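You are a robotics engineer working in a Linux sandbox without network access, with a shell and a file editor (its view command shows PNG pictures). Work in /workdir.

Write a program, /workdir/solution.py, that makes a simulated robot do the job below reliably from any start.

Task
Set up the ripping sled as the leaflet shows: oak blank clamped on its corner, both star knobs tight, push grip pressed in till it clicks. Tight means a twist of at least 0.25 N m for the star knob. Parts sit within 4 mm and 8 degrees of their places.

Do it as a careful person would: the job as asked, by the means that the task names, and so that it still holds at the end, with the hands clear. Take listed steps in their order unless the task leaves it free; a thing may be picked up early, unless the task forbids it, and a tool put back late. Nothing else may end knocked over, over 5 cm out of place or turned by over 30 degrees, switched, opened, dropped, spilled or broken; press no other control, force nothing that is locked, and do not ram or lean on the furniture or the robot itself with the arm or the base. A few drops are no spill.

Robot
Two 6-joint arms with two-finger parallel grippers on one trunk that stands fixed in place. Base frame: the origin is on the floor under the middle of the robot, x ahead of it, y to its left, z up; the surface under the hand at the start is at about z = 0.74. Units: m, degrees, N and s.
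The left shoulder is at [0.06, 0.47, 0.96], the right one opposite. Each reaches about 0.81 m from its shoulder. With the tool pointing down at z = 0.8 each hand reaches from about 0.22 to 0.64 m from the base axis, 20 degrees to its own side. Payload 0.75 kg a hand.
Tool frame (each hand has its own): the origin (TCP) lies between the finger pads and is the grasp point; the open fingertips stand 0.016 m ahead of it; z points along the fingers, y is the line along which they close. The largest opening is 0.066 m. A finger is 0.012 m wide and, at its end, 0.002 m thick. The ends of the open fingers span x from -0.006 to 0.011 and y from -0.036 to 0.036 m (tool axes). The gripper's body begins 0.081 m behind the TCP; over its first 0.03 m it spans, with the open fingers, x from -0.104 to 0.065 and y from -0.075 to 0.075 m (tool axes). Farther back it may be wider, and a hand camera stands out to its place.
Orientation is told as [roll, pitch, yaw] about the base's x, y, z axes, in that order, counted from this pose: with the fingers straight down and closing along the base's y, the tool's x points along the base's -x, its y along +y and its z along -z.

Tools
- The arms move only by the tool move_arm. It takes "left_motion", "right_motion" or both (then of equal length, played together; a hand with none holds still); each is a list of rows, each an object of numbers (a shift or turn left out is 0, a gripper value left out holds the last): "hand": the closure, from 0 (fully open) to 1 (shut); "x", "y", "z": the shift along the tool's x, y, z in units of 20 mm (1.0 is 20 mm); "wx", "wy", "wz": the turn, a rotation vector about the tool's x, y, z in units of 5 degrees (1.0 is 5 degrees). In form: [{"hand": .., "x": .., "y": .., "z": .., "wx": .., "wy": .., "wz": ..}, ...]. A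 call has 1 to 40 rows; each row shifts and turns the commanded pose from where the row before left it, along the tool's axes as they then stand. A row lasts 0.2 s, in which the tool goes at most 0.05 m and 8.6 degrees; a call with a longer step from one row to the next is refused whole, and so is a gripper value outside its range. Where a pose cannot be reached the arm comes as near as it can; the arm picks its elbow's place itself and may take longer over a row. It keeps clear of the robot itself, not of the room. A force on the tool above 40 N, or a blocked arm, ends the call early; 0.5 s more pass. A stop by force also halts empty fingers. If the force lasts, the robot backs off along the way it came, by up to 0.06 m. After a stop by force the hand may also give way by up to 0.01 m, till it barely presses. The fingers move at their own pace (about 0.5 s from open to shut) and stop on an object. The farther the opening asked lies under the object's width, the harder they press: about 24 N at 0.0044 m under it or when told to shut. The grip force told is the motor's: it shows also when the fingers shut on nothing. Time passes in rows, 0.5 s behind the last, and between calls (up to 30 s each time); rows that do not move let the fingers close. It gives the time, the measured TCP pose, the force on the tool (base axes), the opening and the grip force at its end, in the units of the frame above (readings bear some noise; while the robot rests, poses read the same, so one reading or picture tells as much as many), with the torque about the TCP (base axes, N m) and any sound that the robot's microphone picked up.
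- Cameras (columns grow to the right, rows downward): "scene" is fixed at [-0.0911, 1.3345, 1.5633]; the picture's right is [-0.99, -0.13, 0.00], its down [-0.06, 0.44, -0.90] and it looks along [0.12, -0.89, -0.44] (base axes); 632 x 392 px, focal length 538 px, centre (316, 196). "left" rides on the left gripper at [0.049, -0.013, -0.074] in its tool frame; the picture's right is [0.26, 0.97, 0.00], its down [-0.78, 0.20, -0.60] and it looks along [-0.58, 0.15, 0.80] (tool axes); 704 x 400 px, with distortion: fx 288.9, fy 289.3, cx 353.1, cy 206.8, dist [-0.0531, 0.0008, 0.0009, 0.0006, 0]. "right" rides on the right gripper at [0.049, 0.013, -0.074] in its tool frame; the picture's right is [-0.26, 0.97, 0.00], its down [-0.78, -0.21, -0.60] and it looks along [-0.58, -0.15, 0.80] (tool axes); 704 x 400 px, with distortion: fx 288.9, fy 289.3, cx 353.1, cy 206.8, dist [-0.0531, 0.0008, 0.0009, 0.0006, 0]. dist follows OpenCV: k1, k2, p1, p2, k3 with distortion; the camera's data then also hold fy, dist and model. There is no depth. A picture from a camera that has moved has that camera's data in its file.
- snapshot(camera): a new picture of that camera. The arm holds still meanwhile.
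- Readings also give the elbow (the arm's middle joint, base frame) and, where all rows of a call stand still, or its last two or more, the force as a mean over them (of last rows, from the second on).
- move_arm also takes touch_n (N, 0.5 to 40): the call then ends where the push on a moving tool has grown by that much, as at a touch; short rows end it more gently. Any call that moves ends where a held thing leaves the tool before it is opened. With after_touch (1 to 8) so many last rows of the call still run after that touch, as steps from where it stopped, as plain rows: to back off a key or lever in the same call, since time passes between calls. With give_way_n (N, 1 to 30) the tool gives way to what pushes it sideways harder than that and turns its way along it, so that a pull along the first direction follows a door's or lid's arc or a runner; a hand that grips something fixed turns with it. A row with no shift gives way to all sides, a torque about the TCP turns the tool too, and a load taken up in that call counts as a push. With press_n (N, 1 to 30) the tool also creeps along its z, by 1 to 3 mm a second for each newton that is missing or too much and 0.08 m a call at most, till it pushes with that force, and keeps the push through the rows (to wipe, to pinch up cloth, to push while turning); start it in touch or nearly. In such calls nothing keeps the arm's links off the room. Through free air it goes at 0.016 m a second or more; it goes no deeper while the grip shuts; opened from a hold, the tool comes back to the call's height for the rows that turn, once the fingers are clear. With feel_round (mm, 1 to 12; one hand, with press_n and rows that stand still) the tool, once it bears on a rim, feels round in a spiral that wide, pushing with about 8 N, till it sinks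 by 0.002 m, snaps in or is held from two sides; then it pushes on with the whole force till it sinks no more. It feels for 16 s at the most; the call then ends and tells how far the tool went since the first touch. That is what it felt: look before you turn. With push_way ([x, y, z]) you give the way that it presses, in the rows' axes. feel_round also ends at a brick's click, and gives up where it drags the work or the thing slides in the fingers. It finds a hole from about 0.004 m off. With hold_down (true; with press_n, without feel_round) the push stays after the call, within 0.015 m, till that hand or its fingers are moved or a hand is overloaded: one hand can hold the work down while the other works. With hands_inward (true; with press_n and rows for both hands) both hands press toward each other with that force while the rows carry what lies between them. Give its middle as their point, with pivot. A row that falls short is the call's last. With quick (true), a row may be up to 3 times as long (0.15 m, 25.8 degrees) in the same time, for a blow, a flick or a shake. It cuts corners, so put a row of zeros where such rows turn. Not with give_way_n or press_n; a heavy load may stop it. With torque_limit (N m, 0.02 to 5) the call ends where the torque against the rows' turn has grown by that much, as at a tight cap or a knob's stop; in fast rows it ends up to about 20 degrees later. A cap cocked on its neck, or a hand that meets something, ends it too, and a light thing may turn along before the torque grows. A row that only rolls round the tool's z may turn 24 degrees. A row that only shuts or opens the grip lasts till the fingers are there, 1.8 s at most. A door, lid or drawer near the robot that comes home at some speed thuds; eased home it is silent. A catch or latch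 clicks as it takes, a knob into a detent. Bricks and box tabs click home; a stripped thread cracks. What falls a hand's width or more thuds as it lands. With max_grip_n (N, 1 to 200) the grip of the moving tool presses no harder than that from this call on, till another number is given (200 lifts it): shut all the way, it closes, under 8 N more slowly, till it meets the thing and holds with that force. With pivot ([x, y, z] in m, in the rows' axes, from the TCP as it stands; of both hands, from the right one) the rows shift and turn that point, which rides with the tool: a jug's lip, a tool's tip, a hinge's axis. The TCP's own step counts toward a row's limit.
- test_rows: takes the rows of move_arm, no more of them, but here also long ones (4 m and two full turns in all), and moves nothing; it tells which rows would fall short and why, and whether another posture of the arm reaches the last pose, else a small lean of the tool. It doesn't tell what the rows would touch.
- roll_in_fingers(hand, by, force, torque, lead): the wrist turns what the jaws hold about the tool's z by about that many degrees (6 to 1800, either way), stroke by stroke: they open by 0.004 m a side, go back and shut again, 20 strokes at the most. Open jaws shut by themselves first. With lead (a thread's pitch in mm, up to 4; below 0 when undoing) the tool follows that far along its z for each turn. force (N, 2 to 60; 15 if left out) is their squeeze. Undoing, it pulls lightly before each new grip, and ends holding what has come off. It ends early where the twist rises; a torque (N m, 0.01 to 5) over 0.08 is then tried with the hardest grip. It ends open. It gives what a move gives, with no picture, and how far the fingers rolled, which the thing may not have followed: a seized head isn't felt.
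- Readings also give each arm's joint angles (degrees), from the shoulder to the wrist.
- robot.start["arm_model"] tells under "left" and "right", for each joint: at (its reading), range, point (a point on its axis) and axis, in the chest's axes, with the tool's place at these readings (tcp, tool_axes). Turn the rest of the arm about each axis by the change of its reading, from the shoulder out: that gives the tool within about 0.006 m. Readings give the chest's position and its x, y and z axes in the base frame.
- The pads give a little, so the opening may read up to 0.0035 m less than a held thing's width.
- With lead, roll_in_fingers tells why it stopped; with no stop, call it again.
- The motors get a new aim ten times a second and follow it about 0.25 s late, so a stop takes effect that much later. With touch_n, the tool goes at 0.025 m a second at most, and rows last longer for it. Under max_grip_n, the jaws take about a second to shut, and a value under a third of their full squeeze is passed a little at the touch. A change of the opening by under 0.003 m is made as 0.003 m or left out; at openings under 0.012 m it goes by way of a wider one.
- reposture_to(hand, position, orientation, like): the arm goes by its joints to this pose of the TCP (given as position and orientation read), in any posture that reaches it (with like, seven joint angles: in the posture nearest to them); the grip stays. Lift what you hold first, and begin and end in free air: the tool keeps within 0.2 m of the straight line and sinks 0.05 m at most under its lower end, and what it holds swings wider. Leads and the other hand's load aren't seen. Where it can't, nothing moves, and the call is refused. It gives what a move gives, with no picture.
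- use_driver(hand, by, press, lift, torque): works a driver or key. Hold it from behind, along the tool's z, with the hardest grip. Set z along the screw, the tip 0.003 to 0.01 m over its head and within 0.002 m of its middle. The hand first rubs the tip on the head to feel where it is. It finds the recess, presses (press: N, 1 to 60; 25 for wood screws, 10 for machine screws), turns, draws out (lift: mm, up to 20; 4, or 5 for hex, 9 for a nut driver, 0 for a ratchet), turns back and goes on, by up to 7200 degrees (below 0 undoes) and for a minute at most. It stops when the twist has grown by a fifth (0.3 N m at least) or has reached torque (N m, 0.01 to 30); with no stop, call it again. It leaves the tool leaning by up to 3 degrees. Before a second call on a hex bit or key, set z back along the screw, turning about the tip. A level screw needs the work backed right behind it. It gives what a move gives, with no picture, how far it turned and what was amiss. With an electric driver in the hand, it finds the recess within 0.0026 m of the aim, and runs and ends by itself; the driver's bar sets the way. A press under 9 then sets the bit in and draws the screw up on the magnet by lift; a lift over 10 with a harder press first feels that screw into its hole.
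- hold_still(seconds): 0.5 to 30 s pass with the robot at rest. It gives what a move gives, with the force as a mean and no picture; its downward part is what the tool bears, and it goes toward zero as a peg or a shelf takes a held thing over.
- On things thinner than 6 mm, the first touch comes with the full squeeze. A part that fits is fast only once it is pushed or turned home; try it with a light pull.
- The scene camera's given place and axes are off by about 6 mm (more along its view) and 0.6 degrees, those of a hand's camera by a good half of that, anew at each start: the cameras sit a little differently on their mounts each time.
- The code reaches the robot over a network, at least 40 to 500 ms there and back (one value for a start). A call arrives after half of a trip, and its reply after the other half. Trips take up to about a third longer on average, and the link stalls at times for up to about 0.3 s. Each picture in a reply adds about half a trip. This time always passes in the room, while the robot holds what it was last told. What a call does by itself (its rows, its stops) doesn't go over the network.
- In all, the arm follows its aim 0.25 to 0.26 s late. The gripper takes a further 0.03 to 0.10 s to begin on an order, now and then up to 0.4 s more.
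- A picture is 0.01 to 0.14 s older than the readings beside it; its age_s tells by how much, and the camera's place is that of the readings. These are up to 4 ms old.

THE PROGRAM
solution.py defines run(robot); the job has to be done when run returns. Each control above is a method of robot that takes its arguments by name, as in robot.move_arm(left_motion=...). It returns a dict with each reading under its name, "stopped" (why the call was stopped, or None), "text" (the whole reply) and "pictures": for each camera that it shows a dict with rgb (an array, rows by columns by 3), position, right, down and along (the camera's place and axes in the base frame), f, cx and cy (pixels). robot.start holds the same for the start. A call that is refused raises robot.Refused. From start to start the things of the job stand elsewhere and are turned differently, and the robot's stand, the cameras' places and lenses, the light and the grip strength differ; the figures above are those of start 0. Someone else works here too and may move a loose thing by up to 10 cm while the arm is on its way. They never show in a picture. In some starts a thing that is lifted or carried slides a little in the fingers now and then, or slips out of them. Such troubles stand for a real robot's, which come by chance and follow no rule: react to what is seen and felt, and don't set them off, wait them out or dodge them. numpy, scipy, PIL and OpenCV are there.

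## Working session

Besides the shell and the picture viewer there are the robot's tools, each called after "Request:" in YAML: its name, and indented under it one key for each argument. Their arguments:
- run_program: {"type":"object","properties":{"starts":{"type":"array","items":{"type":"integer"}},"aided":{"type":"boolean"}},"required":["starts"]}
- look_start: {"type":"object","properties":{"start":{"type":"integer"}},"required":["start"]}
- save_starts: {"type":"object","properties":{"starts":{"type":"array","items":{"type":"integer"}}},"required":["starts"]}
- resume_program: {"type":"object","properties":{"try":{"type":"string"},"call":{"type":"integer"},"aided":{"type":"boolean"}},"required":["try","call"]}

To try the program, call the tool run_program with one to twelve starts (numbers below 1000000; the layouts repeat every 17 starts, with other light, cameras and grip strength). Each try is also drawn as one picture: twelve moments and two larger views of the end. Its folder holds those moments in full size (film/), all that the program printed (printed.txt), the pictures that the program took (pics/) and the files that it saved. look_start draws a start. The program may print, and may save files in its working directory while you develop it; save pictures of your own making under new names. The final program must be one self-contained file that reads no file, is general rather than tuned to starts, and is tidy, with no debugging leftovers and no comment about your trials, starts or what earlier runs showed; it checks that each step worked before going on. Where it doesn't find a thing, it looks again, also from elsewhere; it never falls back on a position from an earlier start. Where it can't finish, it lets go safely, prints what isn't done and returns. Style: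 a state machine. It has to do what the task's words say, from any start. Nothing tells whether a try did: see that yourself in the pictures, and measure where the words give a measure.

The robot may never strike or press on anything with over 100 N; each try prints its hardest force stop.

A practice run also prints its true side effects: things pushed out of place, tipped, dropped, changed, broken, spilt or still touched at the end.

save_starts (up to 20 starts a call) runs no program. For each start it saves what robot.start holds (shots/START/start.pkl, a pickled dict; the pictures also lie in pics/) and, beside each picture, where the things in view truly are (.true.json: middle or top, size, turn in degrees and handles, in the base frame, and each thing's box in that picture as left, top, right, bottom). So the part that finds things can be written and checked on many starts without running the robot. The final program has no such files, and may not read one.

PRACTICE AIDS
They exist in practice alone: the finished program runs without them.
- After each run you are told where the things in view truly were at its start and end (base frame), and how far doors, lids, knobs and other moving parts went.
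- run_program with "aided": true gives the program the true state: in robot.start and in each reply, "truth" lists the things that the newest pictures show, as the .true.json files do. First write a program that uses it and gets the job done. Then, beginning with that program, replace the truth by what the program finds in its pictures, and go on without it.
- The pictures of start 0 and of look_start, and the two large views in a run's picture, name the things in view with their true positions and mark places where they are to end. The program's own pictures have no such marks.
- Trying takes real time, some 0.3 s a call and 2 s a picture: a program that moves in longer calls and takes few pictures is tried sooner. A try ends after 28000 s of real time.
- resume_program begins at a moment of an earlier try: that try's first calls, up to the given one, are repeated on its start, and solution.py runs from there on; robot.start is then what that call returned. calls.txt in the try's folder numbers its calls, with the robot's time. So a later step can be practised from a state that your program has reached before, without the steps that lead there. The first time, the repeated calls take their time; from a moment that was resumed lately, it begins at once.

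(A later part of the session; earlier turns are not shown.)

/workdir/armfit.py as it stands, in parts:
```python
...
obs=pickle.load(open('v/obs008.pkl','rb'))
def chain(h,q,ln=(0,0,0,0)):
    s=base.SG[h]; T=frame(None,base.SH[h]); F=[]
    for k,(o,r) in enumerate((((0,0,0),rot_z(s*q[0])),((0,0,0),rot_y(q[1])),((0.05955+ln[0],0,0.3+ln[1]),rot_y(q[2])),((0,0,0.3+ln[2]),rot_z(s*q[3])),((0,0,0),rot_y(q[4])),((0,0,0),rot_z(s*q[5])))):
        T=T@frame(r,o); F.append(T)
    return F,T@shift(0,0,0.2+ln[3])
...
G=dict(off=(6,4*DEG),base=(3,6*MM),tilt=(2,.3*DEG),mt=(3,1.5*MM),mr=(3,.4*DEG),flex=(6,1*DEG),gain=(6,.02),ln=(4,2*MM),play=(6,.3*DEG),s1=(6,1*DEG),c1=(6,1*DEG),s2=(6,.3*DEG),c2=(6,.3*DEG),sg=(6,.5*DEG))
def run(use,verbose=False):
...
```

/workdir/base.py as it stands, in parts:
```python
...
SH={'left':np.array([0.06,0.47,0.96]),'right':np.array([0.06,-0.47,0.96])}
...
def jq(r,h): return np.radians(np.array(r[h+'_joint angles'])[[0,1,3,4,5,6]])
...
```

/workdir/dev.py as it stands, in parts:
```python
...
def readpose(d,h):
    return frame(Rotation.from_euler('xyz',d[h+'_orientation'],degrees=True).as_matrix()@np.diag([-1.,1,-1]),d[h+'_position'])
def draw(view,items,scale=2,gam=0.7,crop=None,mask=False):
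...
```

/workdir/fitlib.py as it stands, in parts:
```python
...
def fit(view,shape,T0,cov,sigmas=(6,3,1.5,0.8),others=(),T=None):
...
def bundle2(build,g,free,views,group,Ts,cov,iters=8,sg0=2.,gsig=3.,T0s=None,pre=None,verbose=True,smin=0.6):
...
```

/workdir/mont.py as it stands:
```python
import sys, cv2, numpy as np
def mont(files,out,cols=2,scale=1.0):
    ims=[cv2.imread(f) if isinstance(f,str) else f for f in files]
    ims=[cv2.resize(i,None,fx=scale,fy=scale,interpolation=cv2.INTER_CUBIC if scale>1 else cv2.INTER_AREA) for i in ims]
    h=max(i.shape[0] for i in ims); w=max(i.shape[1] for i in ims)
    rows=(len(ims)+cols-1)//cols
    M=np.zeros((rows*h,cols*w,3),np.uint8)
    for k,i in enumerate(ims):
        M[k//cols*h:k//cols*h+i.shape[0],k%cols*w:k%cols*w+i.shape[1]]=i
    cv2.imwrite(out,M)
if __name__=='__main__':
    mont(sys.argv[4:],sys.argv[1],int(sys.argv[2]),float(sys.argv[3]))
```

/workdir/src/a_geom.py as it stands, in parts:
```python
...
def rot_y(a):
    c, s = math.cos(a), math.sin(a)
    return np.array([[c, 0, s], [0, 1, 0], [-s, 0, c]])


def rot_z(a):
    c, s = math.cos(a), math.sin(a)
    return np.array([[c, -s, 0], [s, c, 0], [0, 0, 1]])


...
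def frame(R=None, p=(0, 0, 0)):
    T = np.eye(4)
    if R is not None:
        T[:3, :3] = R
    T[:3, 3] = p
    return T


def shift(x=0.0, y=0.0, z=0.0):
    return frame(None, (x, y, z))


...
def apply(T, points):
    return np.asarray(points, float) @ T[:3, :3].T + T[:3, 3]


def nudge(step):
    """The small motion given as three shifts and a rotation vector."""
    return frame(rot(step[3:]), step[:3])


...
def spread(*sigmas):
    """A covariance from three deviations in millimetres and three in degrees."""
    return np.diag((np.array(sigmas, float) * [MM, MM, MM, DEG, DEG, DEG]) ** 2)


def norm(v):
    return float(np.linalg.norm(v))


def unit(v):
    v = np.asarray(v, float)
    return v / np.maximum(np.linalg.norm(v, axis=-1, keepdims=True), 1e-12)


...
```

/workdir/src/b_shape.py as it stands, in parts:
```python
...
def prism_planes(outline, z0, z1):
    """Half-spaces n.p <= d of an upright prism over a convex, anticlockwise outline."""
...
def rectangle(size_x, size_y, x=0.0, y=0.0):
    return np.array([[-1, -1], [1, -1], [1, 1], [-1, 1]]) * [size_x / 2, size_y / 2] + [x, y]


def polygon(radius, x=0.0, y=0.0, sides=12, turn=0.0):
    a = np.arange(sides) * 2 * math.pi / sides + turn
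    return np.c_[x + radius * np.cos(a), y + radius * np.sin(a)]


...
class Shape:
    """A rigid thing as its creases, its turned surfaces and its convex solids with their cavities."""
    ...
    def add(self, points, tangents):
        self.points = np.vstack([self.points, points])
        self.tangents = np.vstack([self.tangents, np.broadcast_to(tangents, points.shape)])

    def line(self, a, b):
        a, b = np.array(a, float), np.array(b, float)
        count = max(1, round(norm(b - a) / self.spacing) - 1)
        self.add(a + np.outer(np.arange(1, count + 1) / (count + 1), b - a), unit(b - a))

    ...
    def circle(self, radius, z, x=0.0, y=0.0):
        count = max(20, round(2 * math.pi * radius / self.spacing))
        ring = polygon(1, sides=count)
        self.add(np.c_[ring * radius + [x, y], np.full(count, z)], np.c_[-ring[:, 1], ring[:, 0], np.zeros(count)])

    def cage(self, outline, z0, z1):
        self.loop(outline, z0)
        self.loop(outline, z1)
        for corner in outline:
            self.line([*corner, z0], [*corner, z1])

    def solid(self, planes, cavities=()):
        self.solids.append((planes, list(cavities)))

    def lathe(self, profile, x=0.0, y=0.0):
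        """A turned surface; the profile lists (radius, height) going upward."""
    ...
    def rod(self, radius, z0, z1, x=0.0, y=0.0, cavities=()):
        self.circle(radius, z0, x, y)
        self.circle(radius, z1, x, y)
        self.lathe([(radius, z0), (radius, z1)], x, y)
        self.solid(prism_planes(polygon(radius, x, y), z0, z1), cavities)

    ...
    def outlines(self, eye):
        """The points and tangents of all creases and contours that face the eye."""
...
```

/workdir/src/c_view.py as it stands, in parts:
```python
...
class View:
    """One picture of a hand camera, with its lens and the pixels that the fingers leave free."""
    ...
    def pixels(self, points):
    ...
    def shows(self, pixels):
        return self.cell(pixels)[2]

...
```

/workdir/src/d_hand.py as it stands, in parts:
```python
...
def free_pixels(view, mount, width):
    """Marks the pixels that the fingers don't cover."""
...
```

```bash
cd /workdir && cat > /tmp/a.py <<'E'
from armfit import *
import armfit
G['tilt']=(2,1.5*DEG)
b=['off','base','mt','mr','tilt']
run(b,True)
for k in('flex','gain','ln','play','sg'): run(b+[k])
run(b+['s1','c1'])
run(b+['flex','play'],True)
E
./py /tmp/a.py
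```

```text
0 left {'off': array([ 0.48, -0.58,  0.33, -1.84,  1.81,  1.76]), 'base': array([ 6.97, -2.16,  1.46]), 'tilt': array([0.26, 0.45]), 'mt': array([ 0.33,  0.36, -0.35]), 'mr': array([-0.01, -0.04, -0.09])} 1.2
0 right {'off': array([ 1.15, -0.02,  0.6 , -3.72, -1.29, -5.53]), 'base': array([-1.84,  2.73,  0.4 ]), 'tilt': array([-0.22, -0.37]), 'mt': array([ 0.24,  0.45, -0.11]), 'mr': array([ 0.13,  0.08, -0.11])} 0.5
3 left {'off': array([-0.29,  0.08,  0.17,  1.18,  1.38, -1.45]), 'base': array([5.22, 1.76, 1.07]), 'tilt': array([ 0.07, -0.19]), 'mt': array([ 0.16, -0.09,  0.35]), 'mr': array([ 0.01, -0.06, -0.03])} 0.4
3 right {'off': array([-0.3 , -0.18,  0.29,  0.93, -0.56, -0.1 ]), 'base': array([-0.82, -0.83,  0.53]), 'tilt': array([ 0.02, -0.02]), 'mt': array([ 0.2 ,  0.23, -0.46]), 'mr': array([ 0.05,  0.04, -0.04])} 0.5
6 left {'off': array([-1.84,  0.16,  0.15,  5.58, -0.59,  1.88]), 'base': array([-1.9 ,  3.93,  0.25]), 'tilt': array([-0.27, -0.35]), 'mt': array([ 0.26,  0.27, -0.08]), 'mr': array([ 0.07, -0.06, -0.12])} 0.7
6 right {'off': array([ 1.02,  0.51, -0.43, -3.18,  0.82,  0.02]), 'base': array([0.65, 1.91, 1.45]), 'tilt': array([-0.24, -0.22]), 'mt': array([ 0.29, -0.14, -0.2 ]), 'mr': array([ 0.07, -0.05, -0.03])} 1.0
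10 left {'off': array([ 0.57,  0.25, -0.11, -1.72,  0.66, -2.73]), 'base': array([ 1.53, -1.17,  0.35]), 'tilt': array([ 0.12, -0.2 ]), 'mt': array([-0.04,  0.2 ,  0.02]), 'mr': array([0.11, 0.01, 0.04])} 0.5
10 right {'off': array([-0.23, -0.11, -0.42,  1.01, -0.93,  3.01]), 'base': array([-5.17, -1.49,  0.17]), 'tilt': array([-0.01,  0.22]), 'mt': array([ 0.18,  0.04, -0.16]), 'mr': array([ 0.08, -0.02,  0.06])} 0.8
['off', 'base', 'mt', 'mr', 'tilt'] [0.35 0.44 0.43 0.11 0.09 0.06 0.7 ]
['off', 'base', 'mt', 'mr', 'tilt', 'flex'] [0.34 0.43 0.43 0.11 0.09 0.06 0.65]
['off', 'base', 'mt', 'mr', 'tilt', 'gain'] [0.33 0.42 0.42 0.11 0.09 0.06 0.62]
['off', 'base', 'mt', 'mr', 'tilt', 'ln'] [0.33 0.42 0.42 0.11 0.09 0.06 0.67]
['off', 'base', 'mt', 'mr', 'tilt', 'play'] [0.34 0.43 0.42 0.11 0.09 0.06 0.64]
['off', 'base', 'mt', 'mr', 'tilt', 'sg'] [0.34 0.44 0.43 0.11 0.09 0.06 0.67]
['off', 'base', 'mt', 'mr', 'tilt', 's1', 'c1'] [0.33 0.41 0.41 0.11 0.09 0.06 0.54]
0 left {'off': array([ 0.49, -0.62,  0.68, -1.83,  1.83,  1.76]), 'base': array([ 7.11, -2.18,  1.41]), 'tilt': array([0.19, 0.38]), 'mt': array([ 0.3 ,  0.38, -0.28]), 'mr': array([-0.01, -0.04, -0.09]), 'flex': array([ 0.  ,  0.01, -0.07,  0.1 , -0.02,  0.67]), 'play': array([ 0.  , -0.07, -0.01, -0.01, -0.01, -0.01])} 1.1
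0 right {'off': array([ 1.15,  0.42,  0.42, -3.72, -1.3 , -5.59]), 'base': array([-2.17,  2.31,  0.5 ]), 'tilt': array([-0.1 , -0.48]), 'mt': array([ 0.33,  0.72, -0.18]), 'mr': array([ 0.16,  0.05, -0.06]), 'flex': array([ 0.  , -0.02,  0.02,  0.  , -0.12,  0.03]), 'play': array([-0.01,  0.01,  0.02, -0.  ,  0.02, -0.01])} 0.4
3 left {'off': array([-0.29,  0.05,  0.29,  1.18,  1.45, -1.43]), 'base': array([5.25, 1.72, 0.41]), 'tilt': array([ 0.09, -0.17]), 'mt': array([ 0.12,  0.26, -0.04]), 'mr': array([ 0.04, -0.07, -0.01]), 'flex': array([ 0.  ,  0.  , -0.03, -0.07, -0.15, -0.12]), 'play': array([ 0.  ,  0.01,  0.02,  0.01, -0.  , -0.01])} 0.3
3 right {'off': array([-0.31, -0.38,  0.32,  0.93, -0.5 , -0.13]), 'base': array([-0.6 , -0.6 , -0.24]), 'tilt': array([-0.04,  0.05]), 'mt': array([ 0.23,  0.51, -0.98]), 'mr': array([ 0.03,  0.03, -0.02]), 'flex': array([ 0.  ,  0.  , -0.01, -0.  , -0.09, -0.05]), 'play': array([-0.  , -0.05, -0.  ,  0.02,  0.01,  0.  ])} 0.5
6 left {'off': array([-1.85,  0.07,  0.18,  5.59, -0.52,  1.88]), 'base': array([-1.94,  3.88, -0.64]), 'tilt': array([-0.19, -0.26]), 'mt': array([ 0.24,  0.55, -0.54]), 'mr': array([ 0.06, -0.05, -0.11]), 'flex': array([ 0.  , -0.  , -0.03, -0.13, -0.07, -0.5 ]), 'play': array([ 0.  ,  0.01, -0.03,  0.  , -0.01, -0.03])} 0.6
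6 right {'off': array([ 1.02,  0.53, -0.03, -3.19,  0.79,  0.02]), 'base': array([0.48, 1.81, 1.76]), 'tilt': array([-0.2 , -0.23]), 'mt': array([ 0.29, -0.22,  0.  ]), 'mr': array([ 0.06, -0.05, -0.04]), 'flex': array([ 0.  ,  0.  , -0.08,  0.09,  0.12,  0.2 ]), 'play': array([ 0.01, -0.02, -0.  ,  0.02, -0.01, -0.  ])} 0.9
10 left {'off': array([ 0.56,  0.14, -0.06, -1.71,  0.73, -2.76]), 'base': array([ 1.26, -1.03,  0.05]), 'tilt': array([ 0.17, -0.21]), 'mt': array([-0.03,  0.41, -0.28]), 'mr': array([0.11, 0.02, 0.02]), 'flex': array([ 0.  , -0.01, -0.04, -0.05, -0.01, -0.37]), 'play': array([ 0.01, -0.23, -0.  ,  0.01, -0.  ,  0.01])} 0.4
10 right {'off': array([-0.25, -0.13, -0.29,  1.01, -0.86,  3.  ]), 'base': array([-5.45, -1.48, -0.19]), 'tilt': array([-0.1 ,  0.29]), 'mt': array([ 0.17,  0.36, -0.49]), 'mr': array([ 0.09, -0.02,  0.06]), 'flex': array([ 0.  , -0.  , -0.05, -0.14, -0.05, -0.04]), 'play': array([ 0.01, -0.02, -0.01, -0.  ,  0.  ,  0.01])} 0.7
['off', 'base', 'mt', 'mr', 'tilt', 'flex', 'play'] [0.33 0.43 0.43 0.11 0.09 0.06 0.6 ]
```

```bash
cd /workdir
cat > /tmp/a.py <<'E'
from dev import *
import base,armfit
from scipy.optimize import least_squares
from armfit import obs,chain
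# calibrated camera poses for all part views
out=[]
for (st,h),(W,M,L) in obs.items():
    L=[l for l in L if l['score']>0.7]
    def cam(x,read,q):
        B=shift(*base.SH[h])@nudge(np.r_[x[6:9]*6*MM,x[9:11]*.4*DEG,0])@shift(*-base.SH[h])
        return B@chain(h,q+x[:6]*4*DEG)[1]@inv(chain(h,q)[1])@read@M@nudge(np.r_[x[11:14]*.5*MM,x[14:17]*.1*DEG])
    for l in L: l['L']=np.linalg.cholesky(np.linalg.inv(np.linalg.inv(l['info'])+spread(.15,.15,.15,.04,.04,.04))).T
    x=least_squares(lambda x:np.r_[np.concatenate([l['L']@gap(l['seen'],inv(cam(x,l['read'],l['q']))@W) for l in L]),x],np.zeros(17),method='lm').x
    for d in pickle.load(open(f'runs/008_start{st}/log.pkl','rb')):
        if d['h']==h and d['tag']!='over':
            out.append(dict(st=st,h=h,tag=d['tag'],pic=d['pic'],cam=cam(x,readpose(d,h),base.jq(d,h)),mount=M,w=d[h+'_width'],truth=d['truth']))
pickle.dump(out,open('v/views008.pkl','wb'))
ims={}
for d in out:
    if d['tag'][0]=='part':
        t=d['tag'][1]; v=View(d['pic']); u=v.pixels(apply(inv(d['cam']),t['centre'])); z=apply(inv(d['cam']),t['centre'])[2]
        r=int(290*max(t['size'])*0.75/z); im=(255*(v.rgb[...,::-1]/255.)**0.7).astype(np.uint8)
        im=cv2.warpAffine(im,np.array([[150/r,0,150-u[0]*150/r],[0,150/r,150-u[1]*150/r]]),(300,300),flags=cv2.INTER_CUBIC)
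        ims.setdefault(t['name'],[]).append(im)
print({k:len(v) for k,v in ims.items()})
mont(sum([(v*2)[:6] for k,v in ims.items() if 'blank' not in k],[]),'v/a.png',6)
E
./py /tmp/a.py
```

```text
{'vee block': 12, 'end stop': 12, 'heel post': 12, 'washer': 12, 'short oak blank': 12, 'star knob': 12, 'push grip': 6, 'clamp bar': 9}
```

View /workdir/v/a.png

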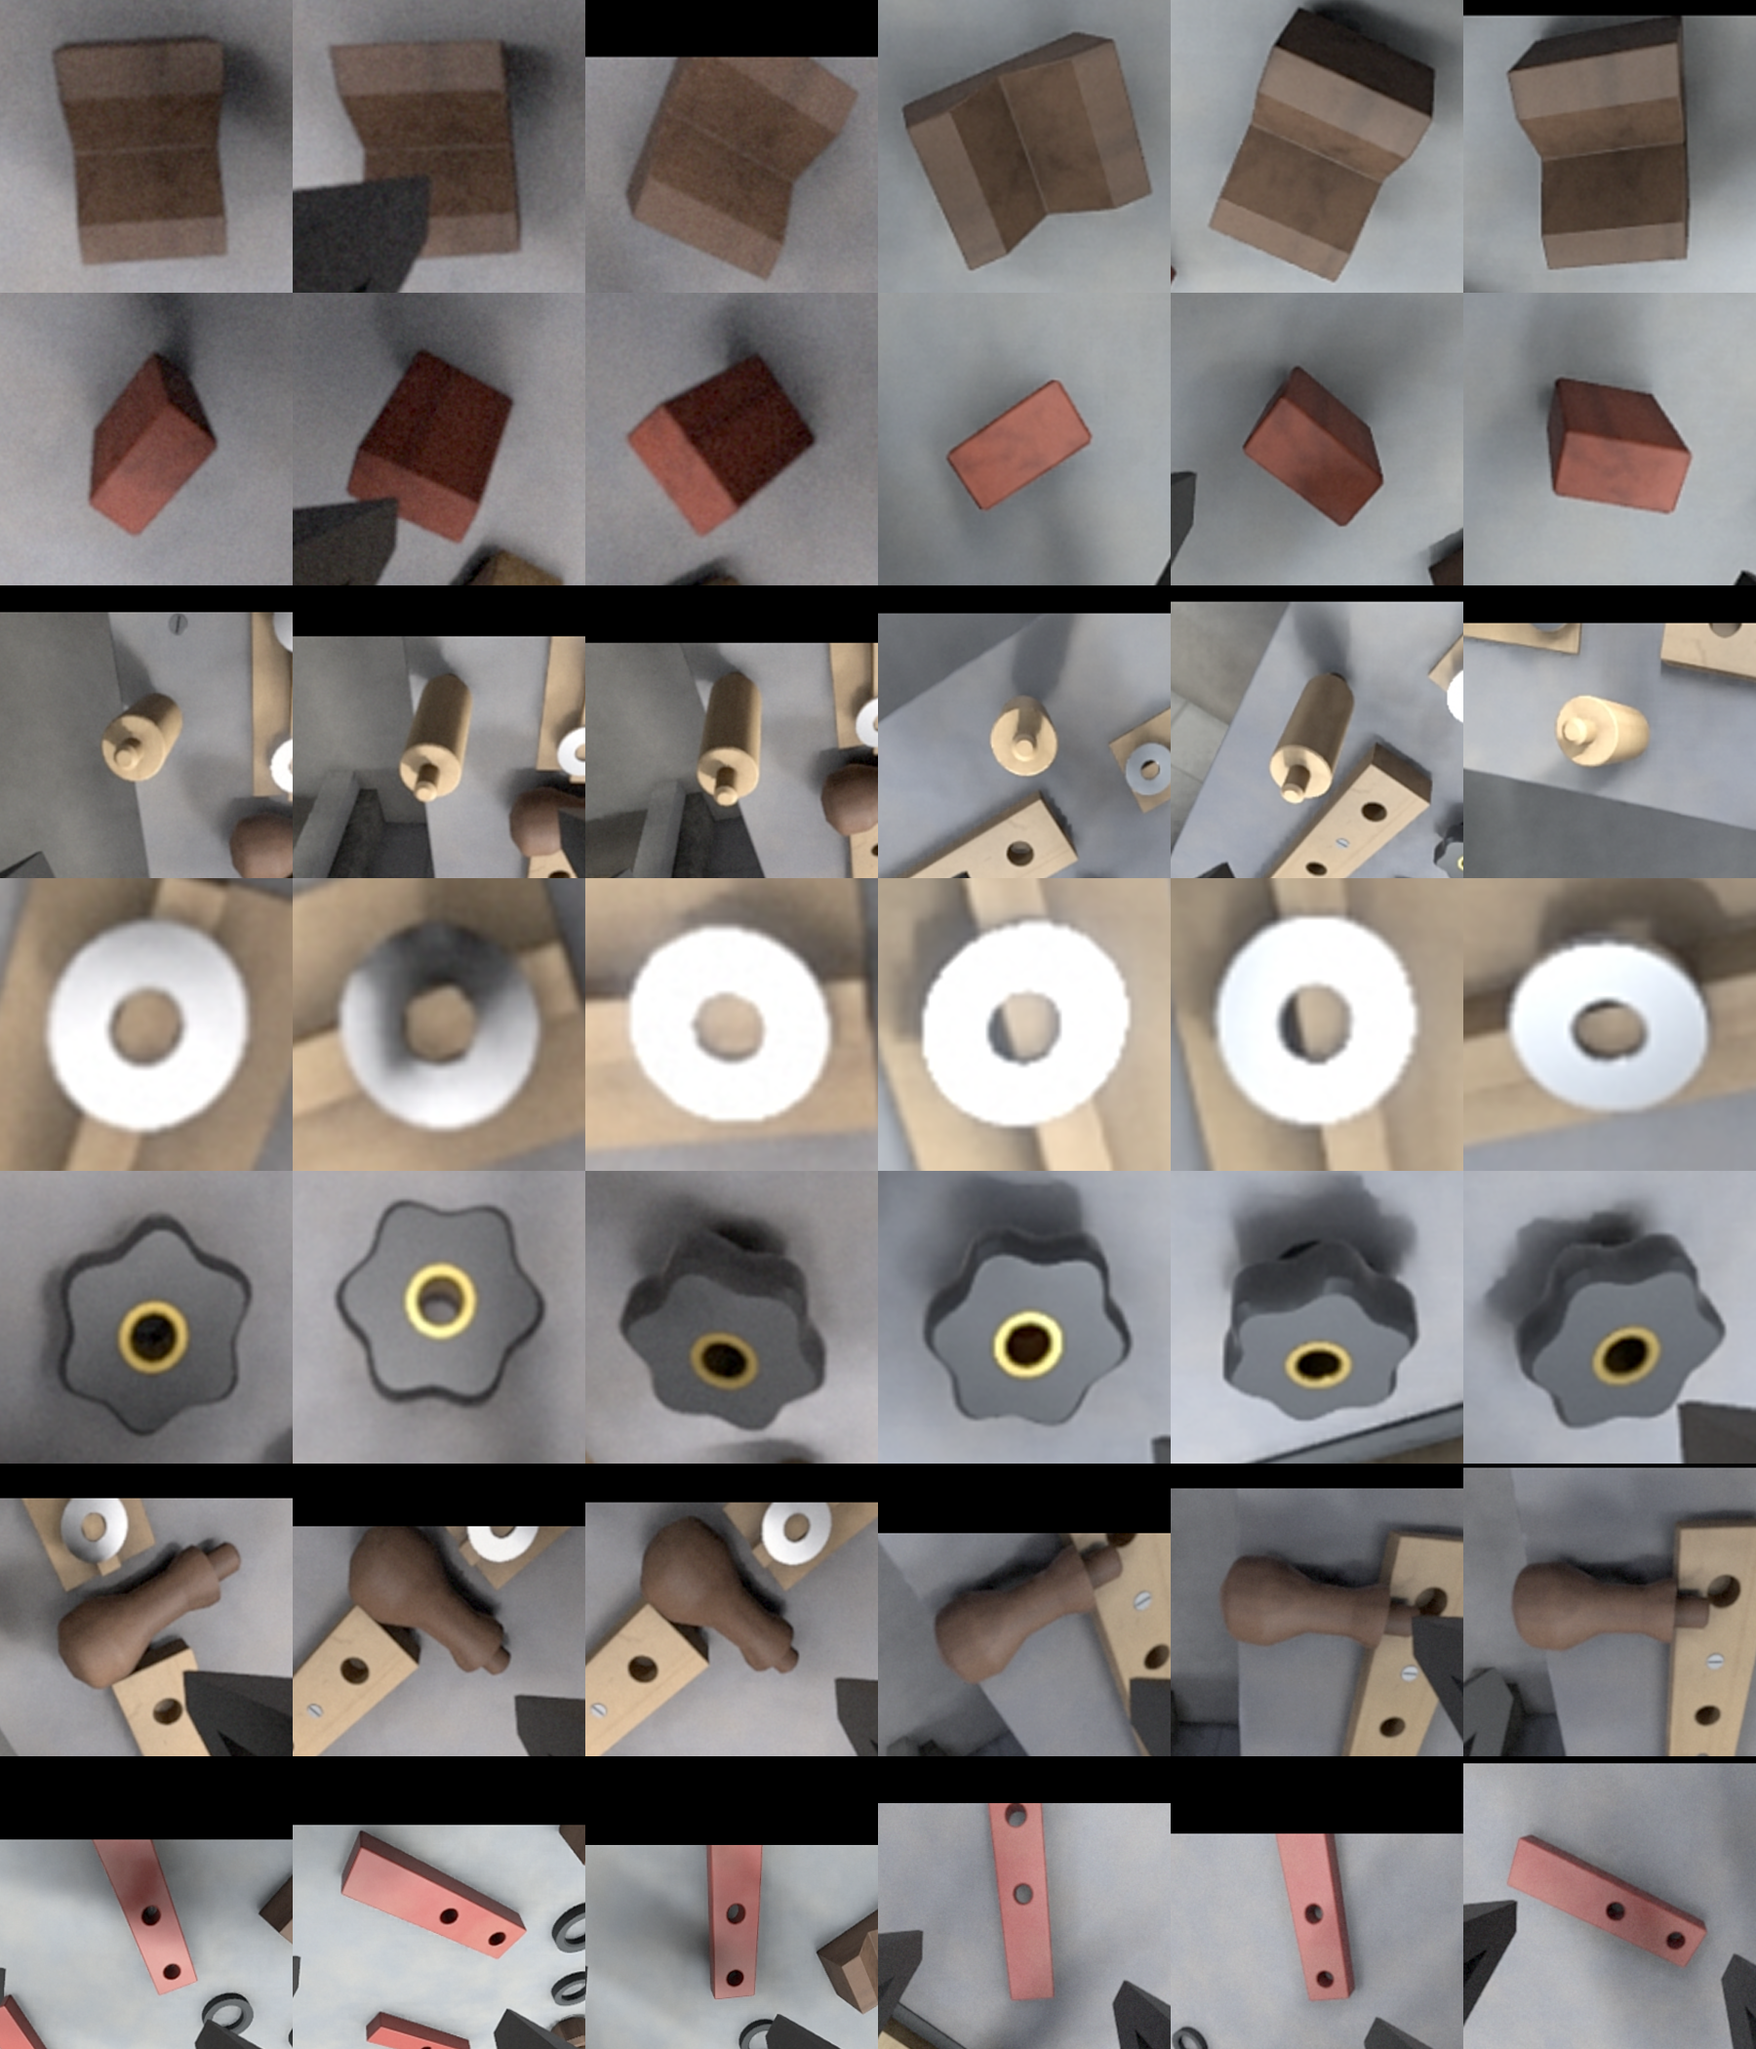

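```bash
cd /workdir && cat > /tmp/a.py <<'E'
from dev import *
V=pickle.load(open('v/views008.pkl','rb'))
seen=set()
for d in V:
    if d['tag'][0]=='part':
        t=d['tag'][1];k=(d['st'],t['name'],tuple(t['centre']))
        if k not in seen and d['st'] in(0,6): seen.add(k);print(d['st'],d['h'],t)
E
./py /tmp/a.py | cut -c1-260; cat > /tmp/b.py <<'E'
from dev import *
V=pickle.load(open('v/views008.pkl','rb'))
best=[]
for d in V:
    v=View(d['pic'])
    for t in d['truth']:
        if t['name'] in('star knob','heel post'):
            c=apply(inv(d['cam']),t['centre']);u=v.pixels(c); e=d['cam'][:3,3]-t['centre']; el=math.degrees(math.atan2(e[2],norm(e[:2])))
            v.free=free_pixels(v,d['mount'],d['w'])
            if v.shows(u+np.array([[0,0],[20,20],[-20,20],[20,-20],[-20,-20]])).all() and c[2]>0.05: best.append((el+150*c[2],t['name'],u,c[2],d))
ims=[]
for n in('star knob','heel post'):
  for e,_,u,z,d in sorted([b for b in best if b[1]==n],key=lambda b:b[0])[:5]:
    r=int(290*(0.04 if n=='star knob' else .06)/z); im=(255*(d['pic']['rgb'][...,::-1]/255.)**0.6).astype(np.uint8)
    ims.append(cv2.warpAffine(im,np.array([[175/r,0,175-u[0]*175/r],[0,175/r,175-u[1]*175/r]]),(350,350),flags=cv2.INTER_CUBIC))
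mont(ims,'v/a.png',5)
E
./py /tmp/b.py
```

```text
0 left {'name': 'vee block', 'centre': [0.354, 0.306, 0.755], 'size': [0.036, 0.048, 0.03], 'yaw': 127.0, 'tilt': 0, 'foot_top_z': [0.74, 0.77]}
0 left {'name': 'end stop', 'centre': [0.27, 0.108, 0.766], 'size': [0.016, 0.03, 0.052], 'yaw': -84.0, 'tilt': 0, 'foot_top_z': [0.74, 0.792]}
0 right {'name': 'heel post', 'centre': [0.305, -0.371, 0.777], 'size': [0.022, 0.022, 0.075], 'yaw': 108.0, 'tilt': 0, 'foot_top_z': [0.74, 0.815]}
0 right {'name': 'washer', 'centre': [0.272, -0.31, 0.753], 'size': [0.024, 0.024, 0.002], 'yaw': -90.0, 'tilt': 0, 'foot_top_z': [0.752, 0.754]}
0 right {'name': 'short oak blank', 'centre': [0.328, -0.055, 0.755], 'size': [0.239, 0.03, 0.03], 'yaw': -88.0, 'tilt': 0, 'foot_top_z': [0.74, 0.77]}
0 right {'name': 'star knob', 'centre': [0.494, -0.236, 0.751], 'size': [0.039, 0.039, 0.023], 'yaw': -93.0, 'tilt': 0, 'foot_top_z': [0.74, 0.763]}
0 right {'name': 'push grip', 'centre': [0.364, -0.303, 0.755], 'size': [0.035, 0.035, 0.077], 'yaw': 150.0, 'tilt': 83, 'foot_top_z': [0.731, 0.779]}
6 left {'name': 'vee block', 'centre': [0.378, 0.324, 0.755], 'size': [0.036, 0.048, 0.03], 'yaw': -131.0, 'tilt': 0, 'foot_top_z': [0.74, 0.77]}
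6 left {'name': 'end stop', 'centre': [0.394, 0.247, 0.766], 'size': [0.016, 0.03, 0.052], 'yaw': 39.0, 'tilt': 0, 'foot_top_z': [0.74, 0.792]}
6 left {'name': 'clamp bar', 'centre': [0.499, 0.379, 0.748], 'size': [0.024, 0.1, 0.016], 'yaw': 43.0, 'tilt': 0, 'foot_top_z': [0.74, 0.756]}
6 left {'name': 'short oak blank', 'centre': [0.334, 0.091, 0.755], 'size': [0.239, 0.03, 0.03], 'yaw': 111.0, 'tilt': 0, 'foot_top_z': [0.74, 0.77]}
6 right {'name': 'heel post', 'centre': [0.351, -0.091, 0.777], 'size': [0.022, 0.022, 0.075], 'yaw': 126.0, 'tilt': 0, 'foot_top_z': [0.74, 0.815]}
6 right {'name': 'washer', 'centre': [0.329, -0.159, 0.753], 'size': [0.024, 0.024, 0.002], 'yaw': -88.0, 'tilt': 0, 'foot_top_z': [0.752, 0.754]}
6 right {'name': 'star knob', 'centre': [0.418, -0.077, 0.751], 'size': [0.039, 0.039, 0.023], 'yaw': -86.0, 'tilt': 0, 'foot_top_z': [0.74, 0.763]}
6 right {'name': 'push grip', 'centre': [0.463, -0.205, 0.76], 'size': [0.035, 0.035, 0.077], 'yaw': -44.0, 'tilt': 99, 'foot_top_z': [0.735, 0.785]}
```

View /workdir/v/a.png

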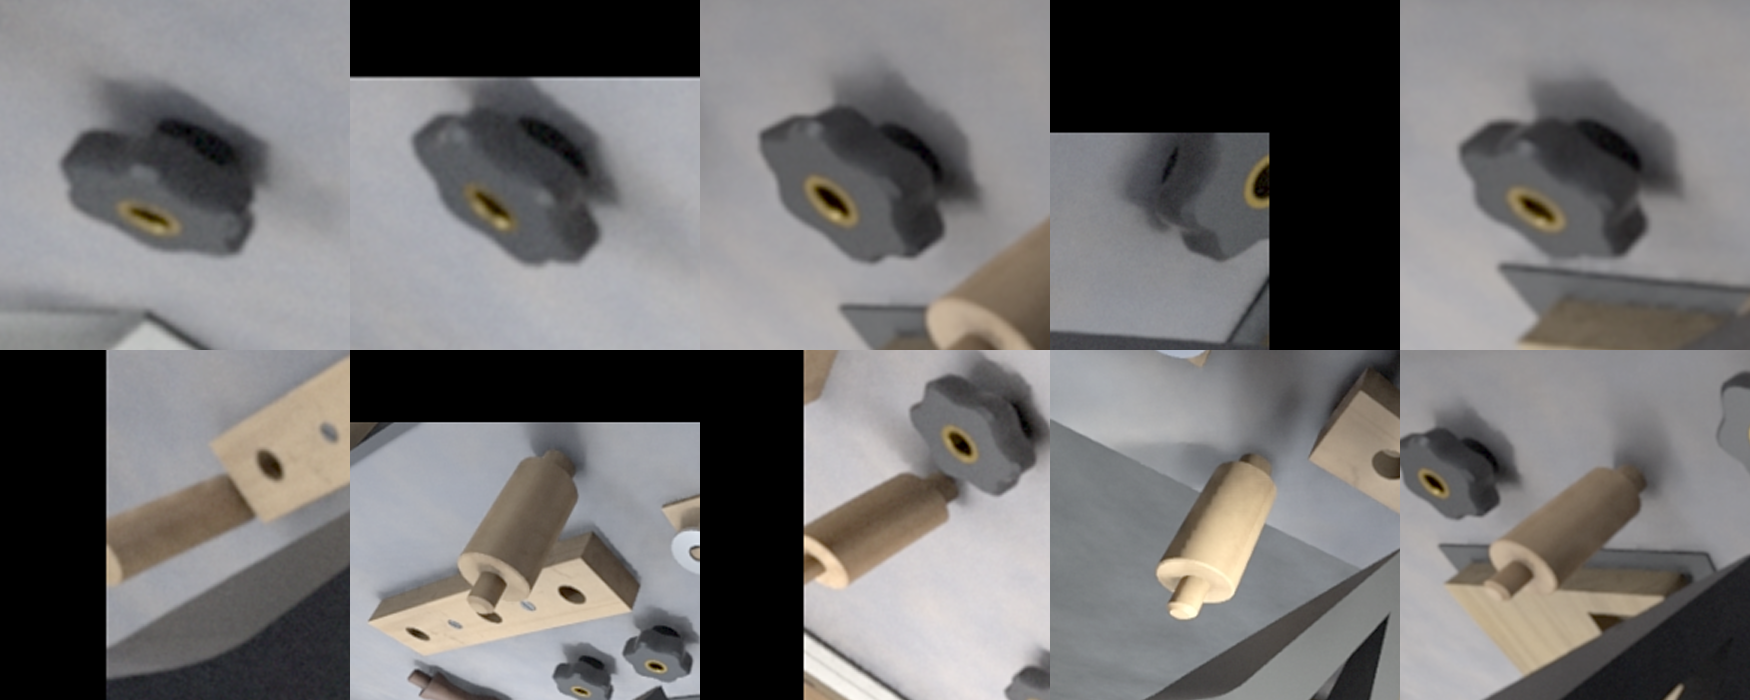

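```bash
cd /workdir && cat > partfit.py <<'E'
from dev import *
import fitlib
V=pickle.load(open('v/views008.pkl','rb'))
SP=1.2*MM
def vee(G):
    s=Shape(SP); a,b,h,w,d=G['a']/2,G['b']/2,G['h'],G['w'],G['d']
    prof=[(-a,0),(a,0),(a,h),(w,h),(0,h-d),(-w,h),(-a,h)]
    for k,(x,z) in enumerate(prof):
        s.line((x,-b,z),(x,b,z)); x2,z2=prof[k-1]
        for y in(-b,b): s.line((x,y,z),(x2,y,z2))
    n=unit([d,0,-w]); cav=np.array([[*n,n[2]*(h-d)],[-n[0],0,n[2],n[2]*(h-d)]])
    s.solid(prism_planes(rectangle(2*a,2*b),0,h),[cav]); return s
def stop(G):
    s=Shape(SP); o=rectangle(G['a'],G['b']); s.cage(o,0,G['h']); s.solid(prism_planes(o,0,G['h'])); return s
def blank(G):
    s=Shape(2*SP); o=rectangle(G['a'],G['b']); s.cage(o,0,G['h']); s.solid(prism_planes(o,0,G['h'])); return s
def post(G):
    s=Shape(SP); s.rod(G['pr'],0,G['ph']); s.rod(G['r'],G['ph'],G['h']); s.lathe([(G['nr'],G['h']),(G['nr'],0.073)]); s.circle(G['tr'],G['th']); s.circle(G['nr'],G['h']); s.solid(prism_planes(polygon(G['nr']),G['h'],0.074)); return s
def bar(G):
    s=Shape(SP); o=rectangle(G['a'],G['b'],G['x']); s.cage(o,0,G['h']); s.solid(prism_planes(o,0,G['h'])); s.circle(G['r'],G['h']); s.circle(G['r2'],G['h'],G['x2']); return s
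def washer(G):
    s=Shape(SP); s.circle(G['r'],G['h']); s.circle(G['ri'],G['h']); return s
def knob(G):
    s=Shape(SP); a=np.arange(96)*2*math.pi/96
    for z,dr in((G['h'],G['c']),(G['z0'],0)):
        r=G['r']-dr+G['a']*np.cos(6*a)+G['a2']*np.cos(12*a); P=np.c_[r*np.cos(a),r*np.sin(a),0*a+z]; s.add(P,unit(np.roll(P,-1,0)-np.roll(P,1,0)))
    s.solid(prism_planes(polygon(0.0175),G['z0']+.0005,G['h'])); s.circle(G['br'],G['h']); s.circle(G['hr'],G['h']); s.rod(G['ur'],0,G['z0']); return s
ZS=[15,19,24,30,37,44,50,55,60,65,69,72,75]
def grip(G):
    s=Shape(SP); s.rod(G['pr'],0,G['ph']); s.circle(G['r15'],G['ph'])
    prof=[(G['r15'],G['ph'])]+[(G['r%d'%z],z*MM) for z in ZS[1:]]+[(0.004,G['h'])]
    s.lathe(prof); s.solid(prism_planes(polygon(G['r15']*.97),G['ph'],G['ph']+.004)); s.solid(prism_planes(polygon(.009),G['ph'],.075)); s.solid(prism_planes(polygon(.014),.055,.070)); return s
K={'vee block':(vee,dict(a=48,b=36,h=30,w=14,d=14),90),'end stop':(stop,dict(a=30,b=16,h=52),90),'short oak blank':(blank,dict(a=30,b=239,h=30),90),
'heel post':(post,dict(pr=5.8,ph=14,r=11,h=62,nr=4,tr=3,th=75),0),'clamp bar':(bar,dict(a=100,b=24,h=16,x=-5,r=4.5,r2=4.5,x2=34),90),'washer':(washer,dict(r=12,ri=4.2,h=2),0),
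'star knob':(knob,dict(r=17.8,a=1.7,a2=0.2,c=.5,h=23,z0=12,br=6.3,hr=4,ur=11),0),'push grip':(grip,dict(pr=6,ph=13,h=77,**dict(zip(['r%d'%z for z in ZS],[13,12,10.5,10,10.5,13,15.5,17,17.5,17,15,13,9]))),0)}
def pose0(n,t,alt):
    c=np.array(t['centre']); y=(t['yaw']+K[n][2])*DEG
    if n=='push grip':
        R=rot_z(t['yaw']*DEG+alt*math.pi/6)@rot_y(t['tilt']*DEG); return frame(R,c)@shift(z=-.0385)
    if n=='clamp bar': return frame(rot_z(y+alt*math.pi),(c[0],c[1],.74))@shift(.005)
    return frame(rot_z(y+alt*10*DEG),(c[0],c[1],t['foot_top_z'][0]))
for n in sys.argv[1:]:
    f,g,_=K[n]; g={k:float(v) for k,v in g.items()}; bl=lambda g,i=0:f({k:v*MM for k,v in g.items()}); S=bl(g)
    views=[];group=[];Ts=[];pre=[]
    for d in V:
        for t in d['truth']:
            if t['name']==n and (t['tilt']<5 or n=='push grip'):
                c=apply(inv(d['cam']),t['centre'])
                if norm(c)>(.3 if 'blank' in n else 0.2) or c[2]<.05: continue
                v=View(d['pic']); v.free=free_pixels(v,d['mount'],d['w'])
                if not v.shows(v.pixels(c)): continue
                cov=spread(1.2,1.2,1.2,.2,.2,3) if n!='push grip' else spread(2,2,2,5,5,.1)
                r=max((fit([(v,d['cam'],[])],S,pose0(n,t,a),cov,(4,3,2,1.2)) for a in range({'clamp bar':2,'star knob':6,'push grip':12}.get(n,1))),key=lambda m:m.merit)
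                if r.score<.45: continue
                o=fitlib.View(d['pic']); o.free=v.free; o.shows=v.shows; views.append(o); group.append(len(Ts)); Ts.append(r.pose if n in('clamp bar','star knob','push grip') else pose0(n,t,0)); pre.append(inv(d['cam']))
    print(n,len(views))
    cov=spread(.8,.8,.4,.15,.15,3) if n!='push grip' else spread(2,2,.7,3,3,.1)
    g,Ts=fitlib.bundle2(bl,g,list(g),views,group,Ts,cov,iters=14,sg0=2.5,pre=pre,gsig=1.,smin=.7)
    ims=[]
    for i in np.argsort([norm((pre[i]@Ts[i])[:3,3]) for i in range(len(Ts))])[:6]:
        T=pre[i]@Ts[i]; P=views[i].pixels(apply(T,np.vstack([bl(g).points,bl(g).outlines(inv(T)[:3,3])[0]]))); a=P.min(0)-6;b=P.max(0)+6; sc=300/max(b-a)
        ims.append(draw(views[i],[(bl(g),T)],sc,.6,(*a,*b))[:300,:300])
    mont(ims,'v/p_%s.png'%n.split()[-1],6)
E
./py partfit.py 'vee block' 'end stop' 'heel post' 'clamp bar' & ./py partfit.py washer 'star knob' 'push grip' 'short oak blank'; wait; ./py mont.py v/a.png 1 1 v/p_{block,stop,post,bar,washer,knob,grip}.png
```

```text
vee block 22
{'a': (47.97, 0.05), 'b': (35.91, 0.05), 'h': (29.52, 0.09), 'w': (14.04, 0.02), 'd': (14.06, 0.09)} rms 0.26167791167991483
end stop 15
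{'a': (29.25, 0.06), 'b': (15.14, 0.05), 'h': (51.62, 0.15)} rms 0.3230024126943784
heel post 27
{'pr': (5.66, 0.09), 'ph': (13.17, 0.19), 'r': (10.96, 0.02), 'h': (61.99, 0.14), 'nr': (3.91, 0.02), 'tr': (2.54, 0.03), 'th': (74.69, 0.13)} rms 0.3352903263886563
clamp bar 9
{'a': (100.68, 0.16), 'b': (23.71, 0.05), 'h': (15.76, 0.12), 'x': (-4.15, 0.09), 'r': (4.92, 0.05), 'r2': (4.96, 0.06), 'x2': (34.24, 0.11)} rms 0.21153146223923813
washer 26
{'r': (12.17, 0.03), 'ri': (4.54, 0.03), 'h': (2.4, 0.32)} rms 0.23821039839064168
star knob 18
{'r': (18.33, 0.05), 'a': (1.57, 0.03), 'a2': (0.01, 0.02), 'c': (1.58, 0.04), 'h': (22.94, 0.23), 'z0': (12.83, 0.27), 'br': (6.4, 1.0), 'hr': (4.39, 0.04), 'ur': (9.7, 0.2)} rms 0.4167060786061182
push grip 3
{'pr': (5.94, 0.12), 'ph': (12.63, 0.25), 'h': (77.84, 0.35), 'r15': (12.19, 0.12), 'r19': (11.42, 0.21), 'r24': (9.23, 0.2), 'r30': (9.34, 0.18), 'r37': (9.37, 0.18), 'r44': (10.8, 0.23), 'r50': (14.3, 0.28), 'r55': (16.56, 0.25), 'r60': (17.38, 0.24), 'r65': (17.15, 0.26), 'r69': (16.49, 0.3), 'r72': (14.84, 0.39), 'r75': (9.58, 0.56)} rms 0.3259505514540641
short oak blank 74
{'a': (30.0, 1.0), 'b': (238.09, 0.16), 'h': (30.0, 1.0)} rms 0.5356657134595137
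```

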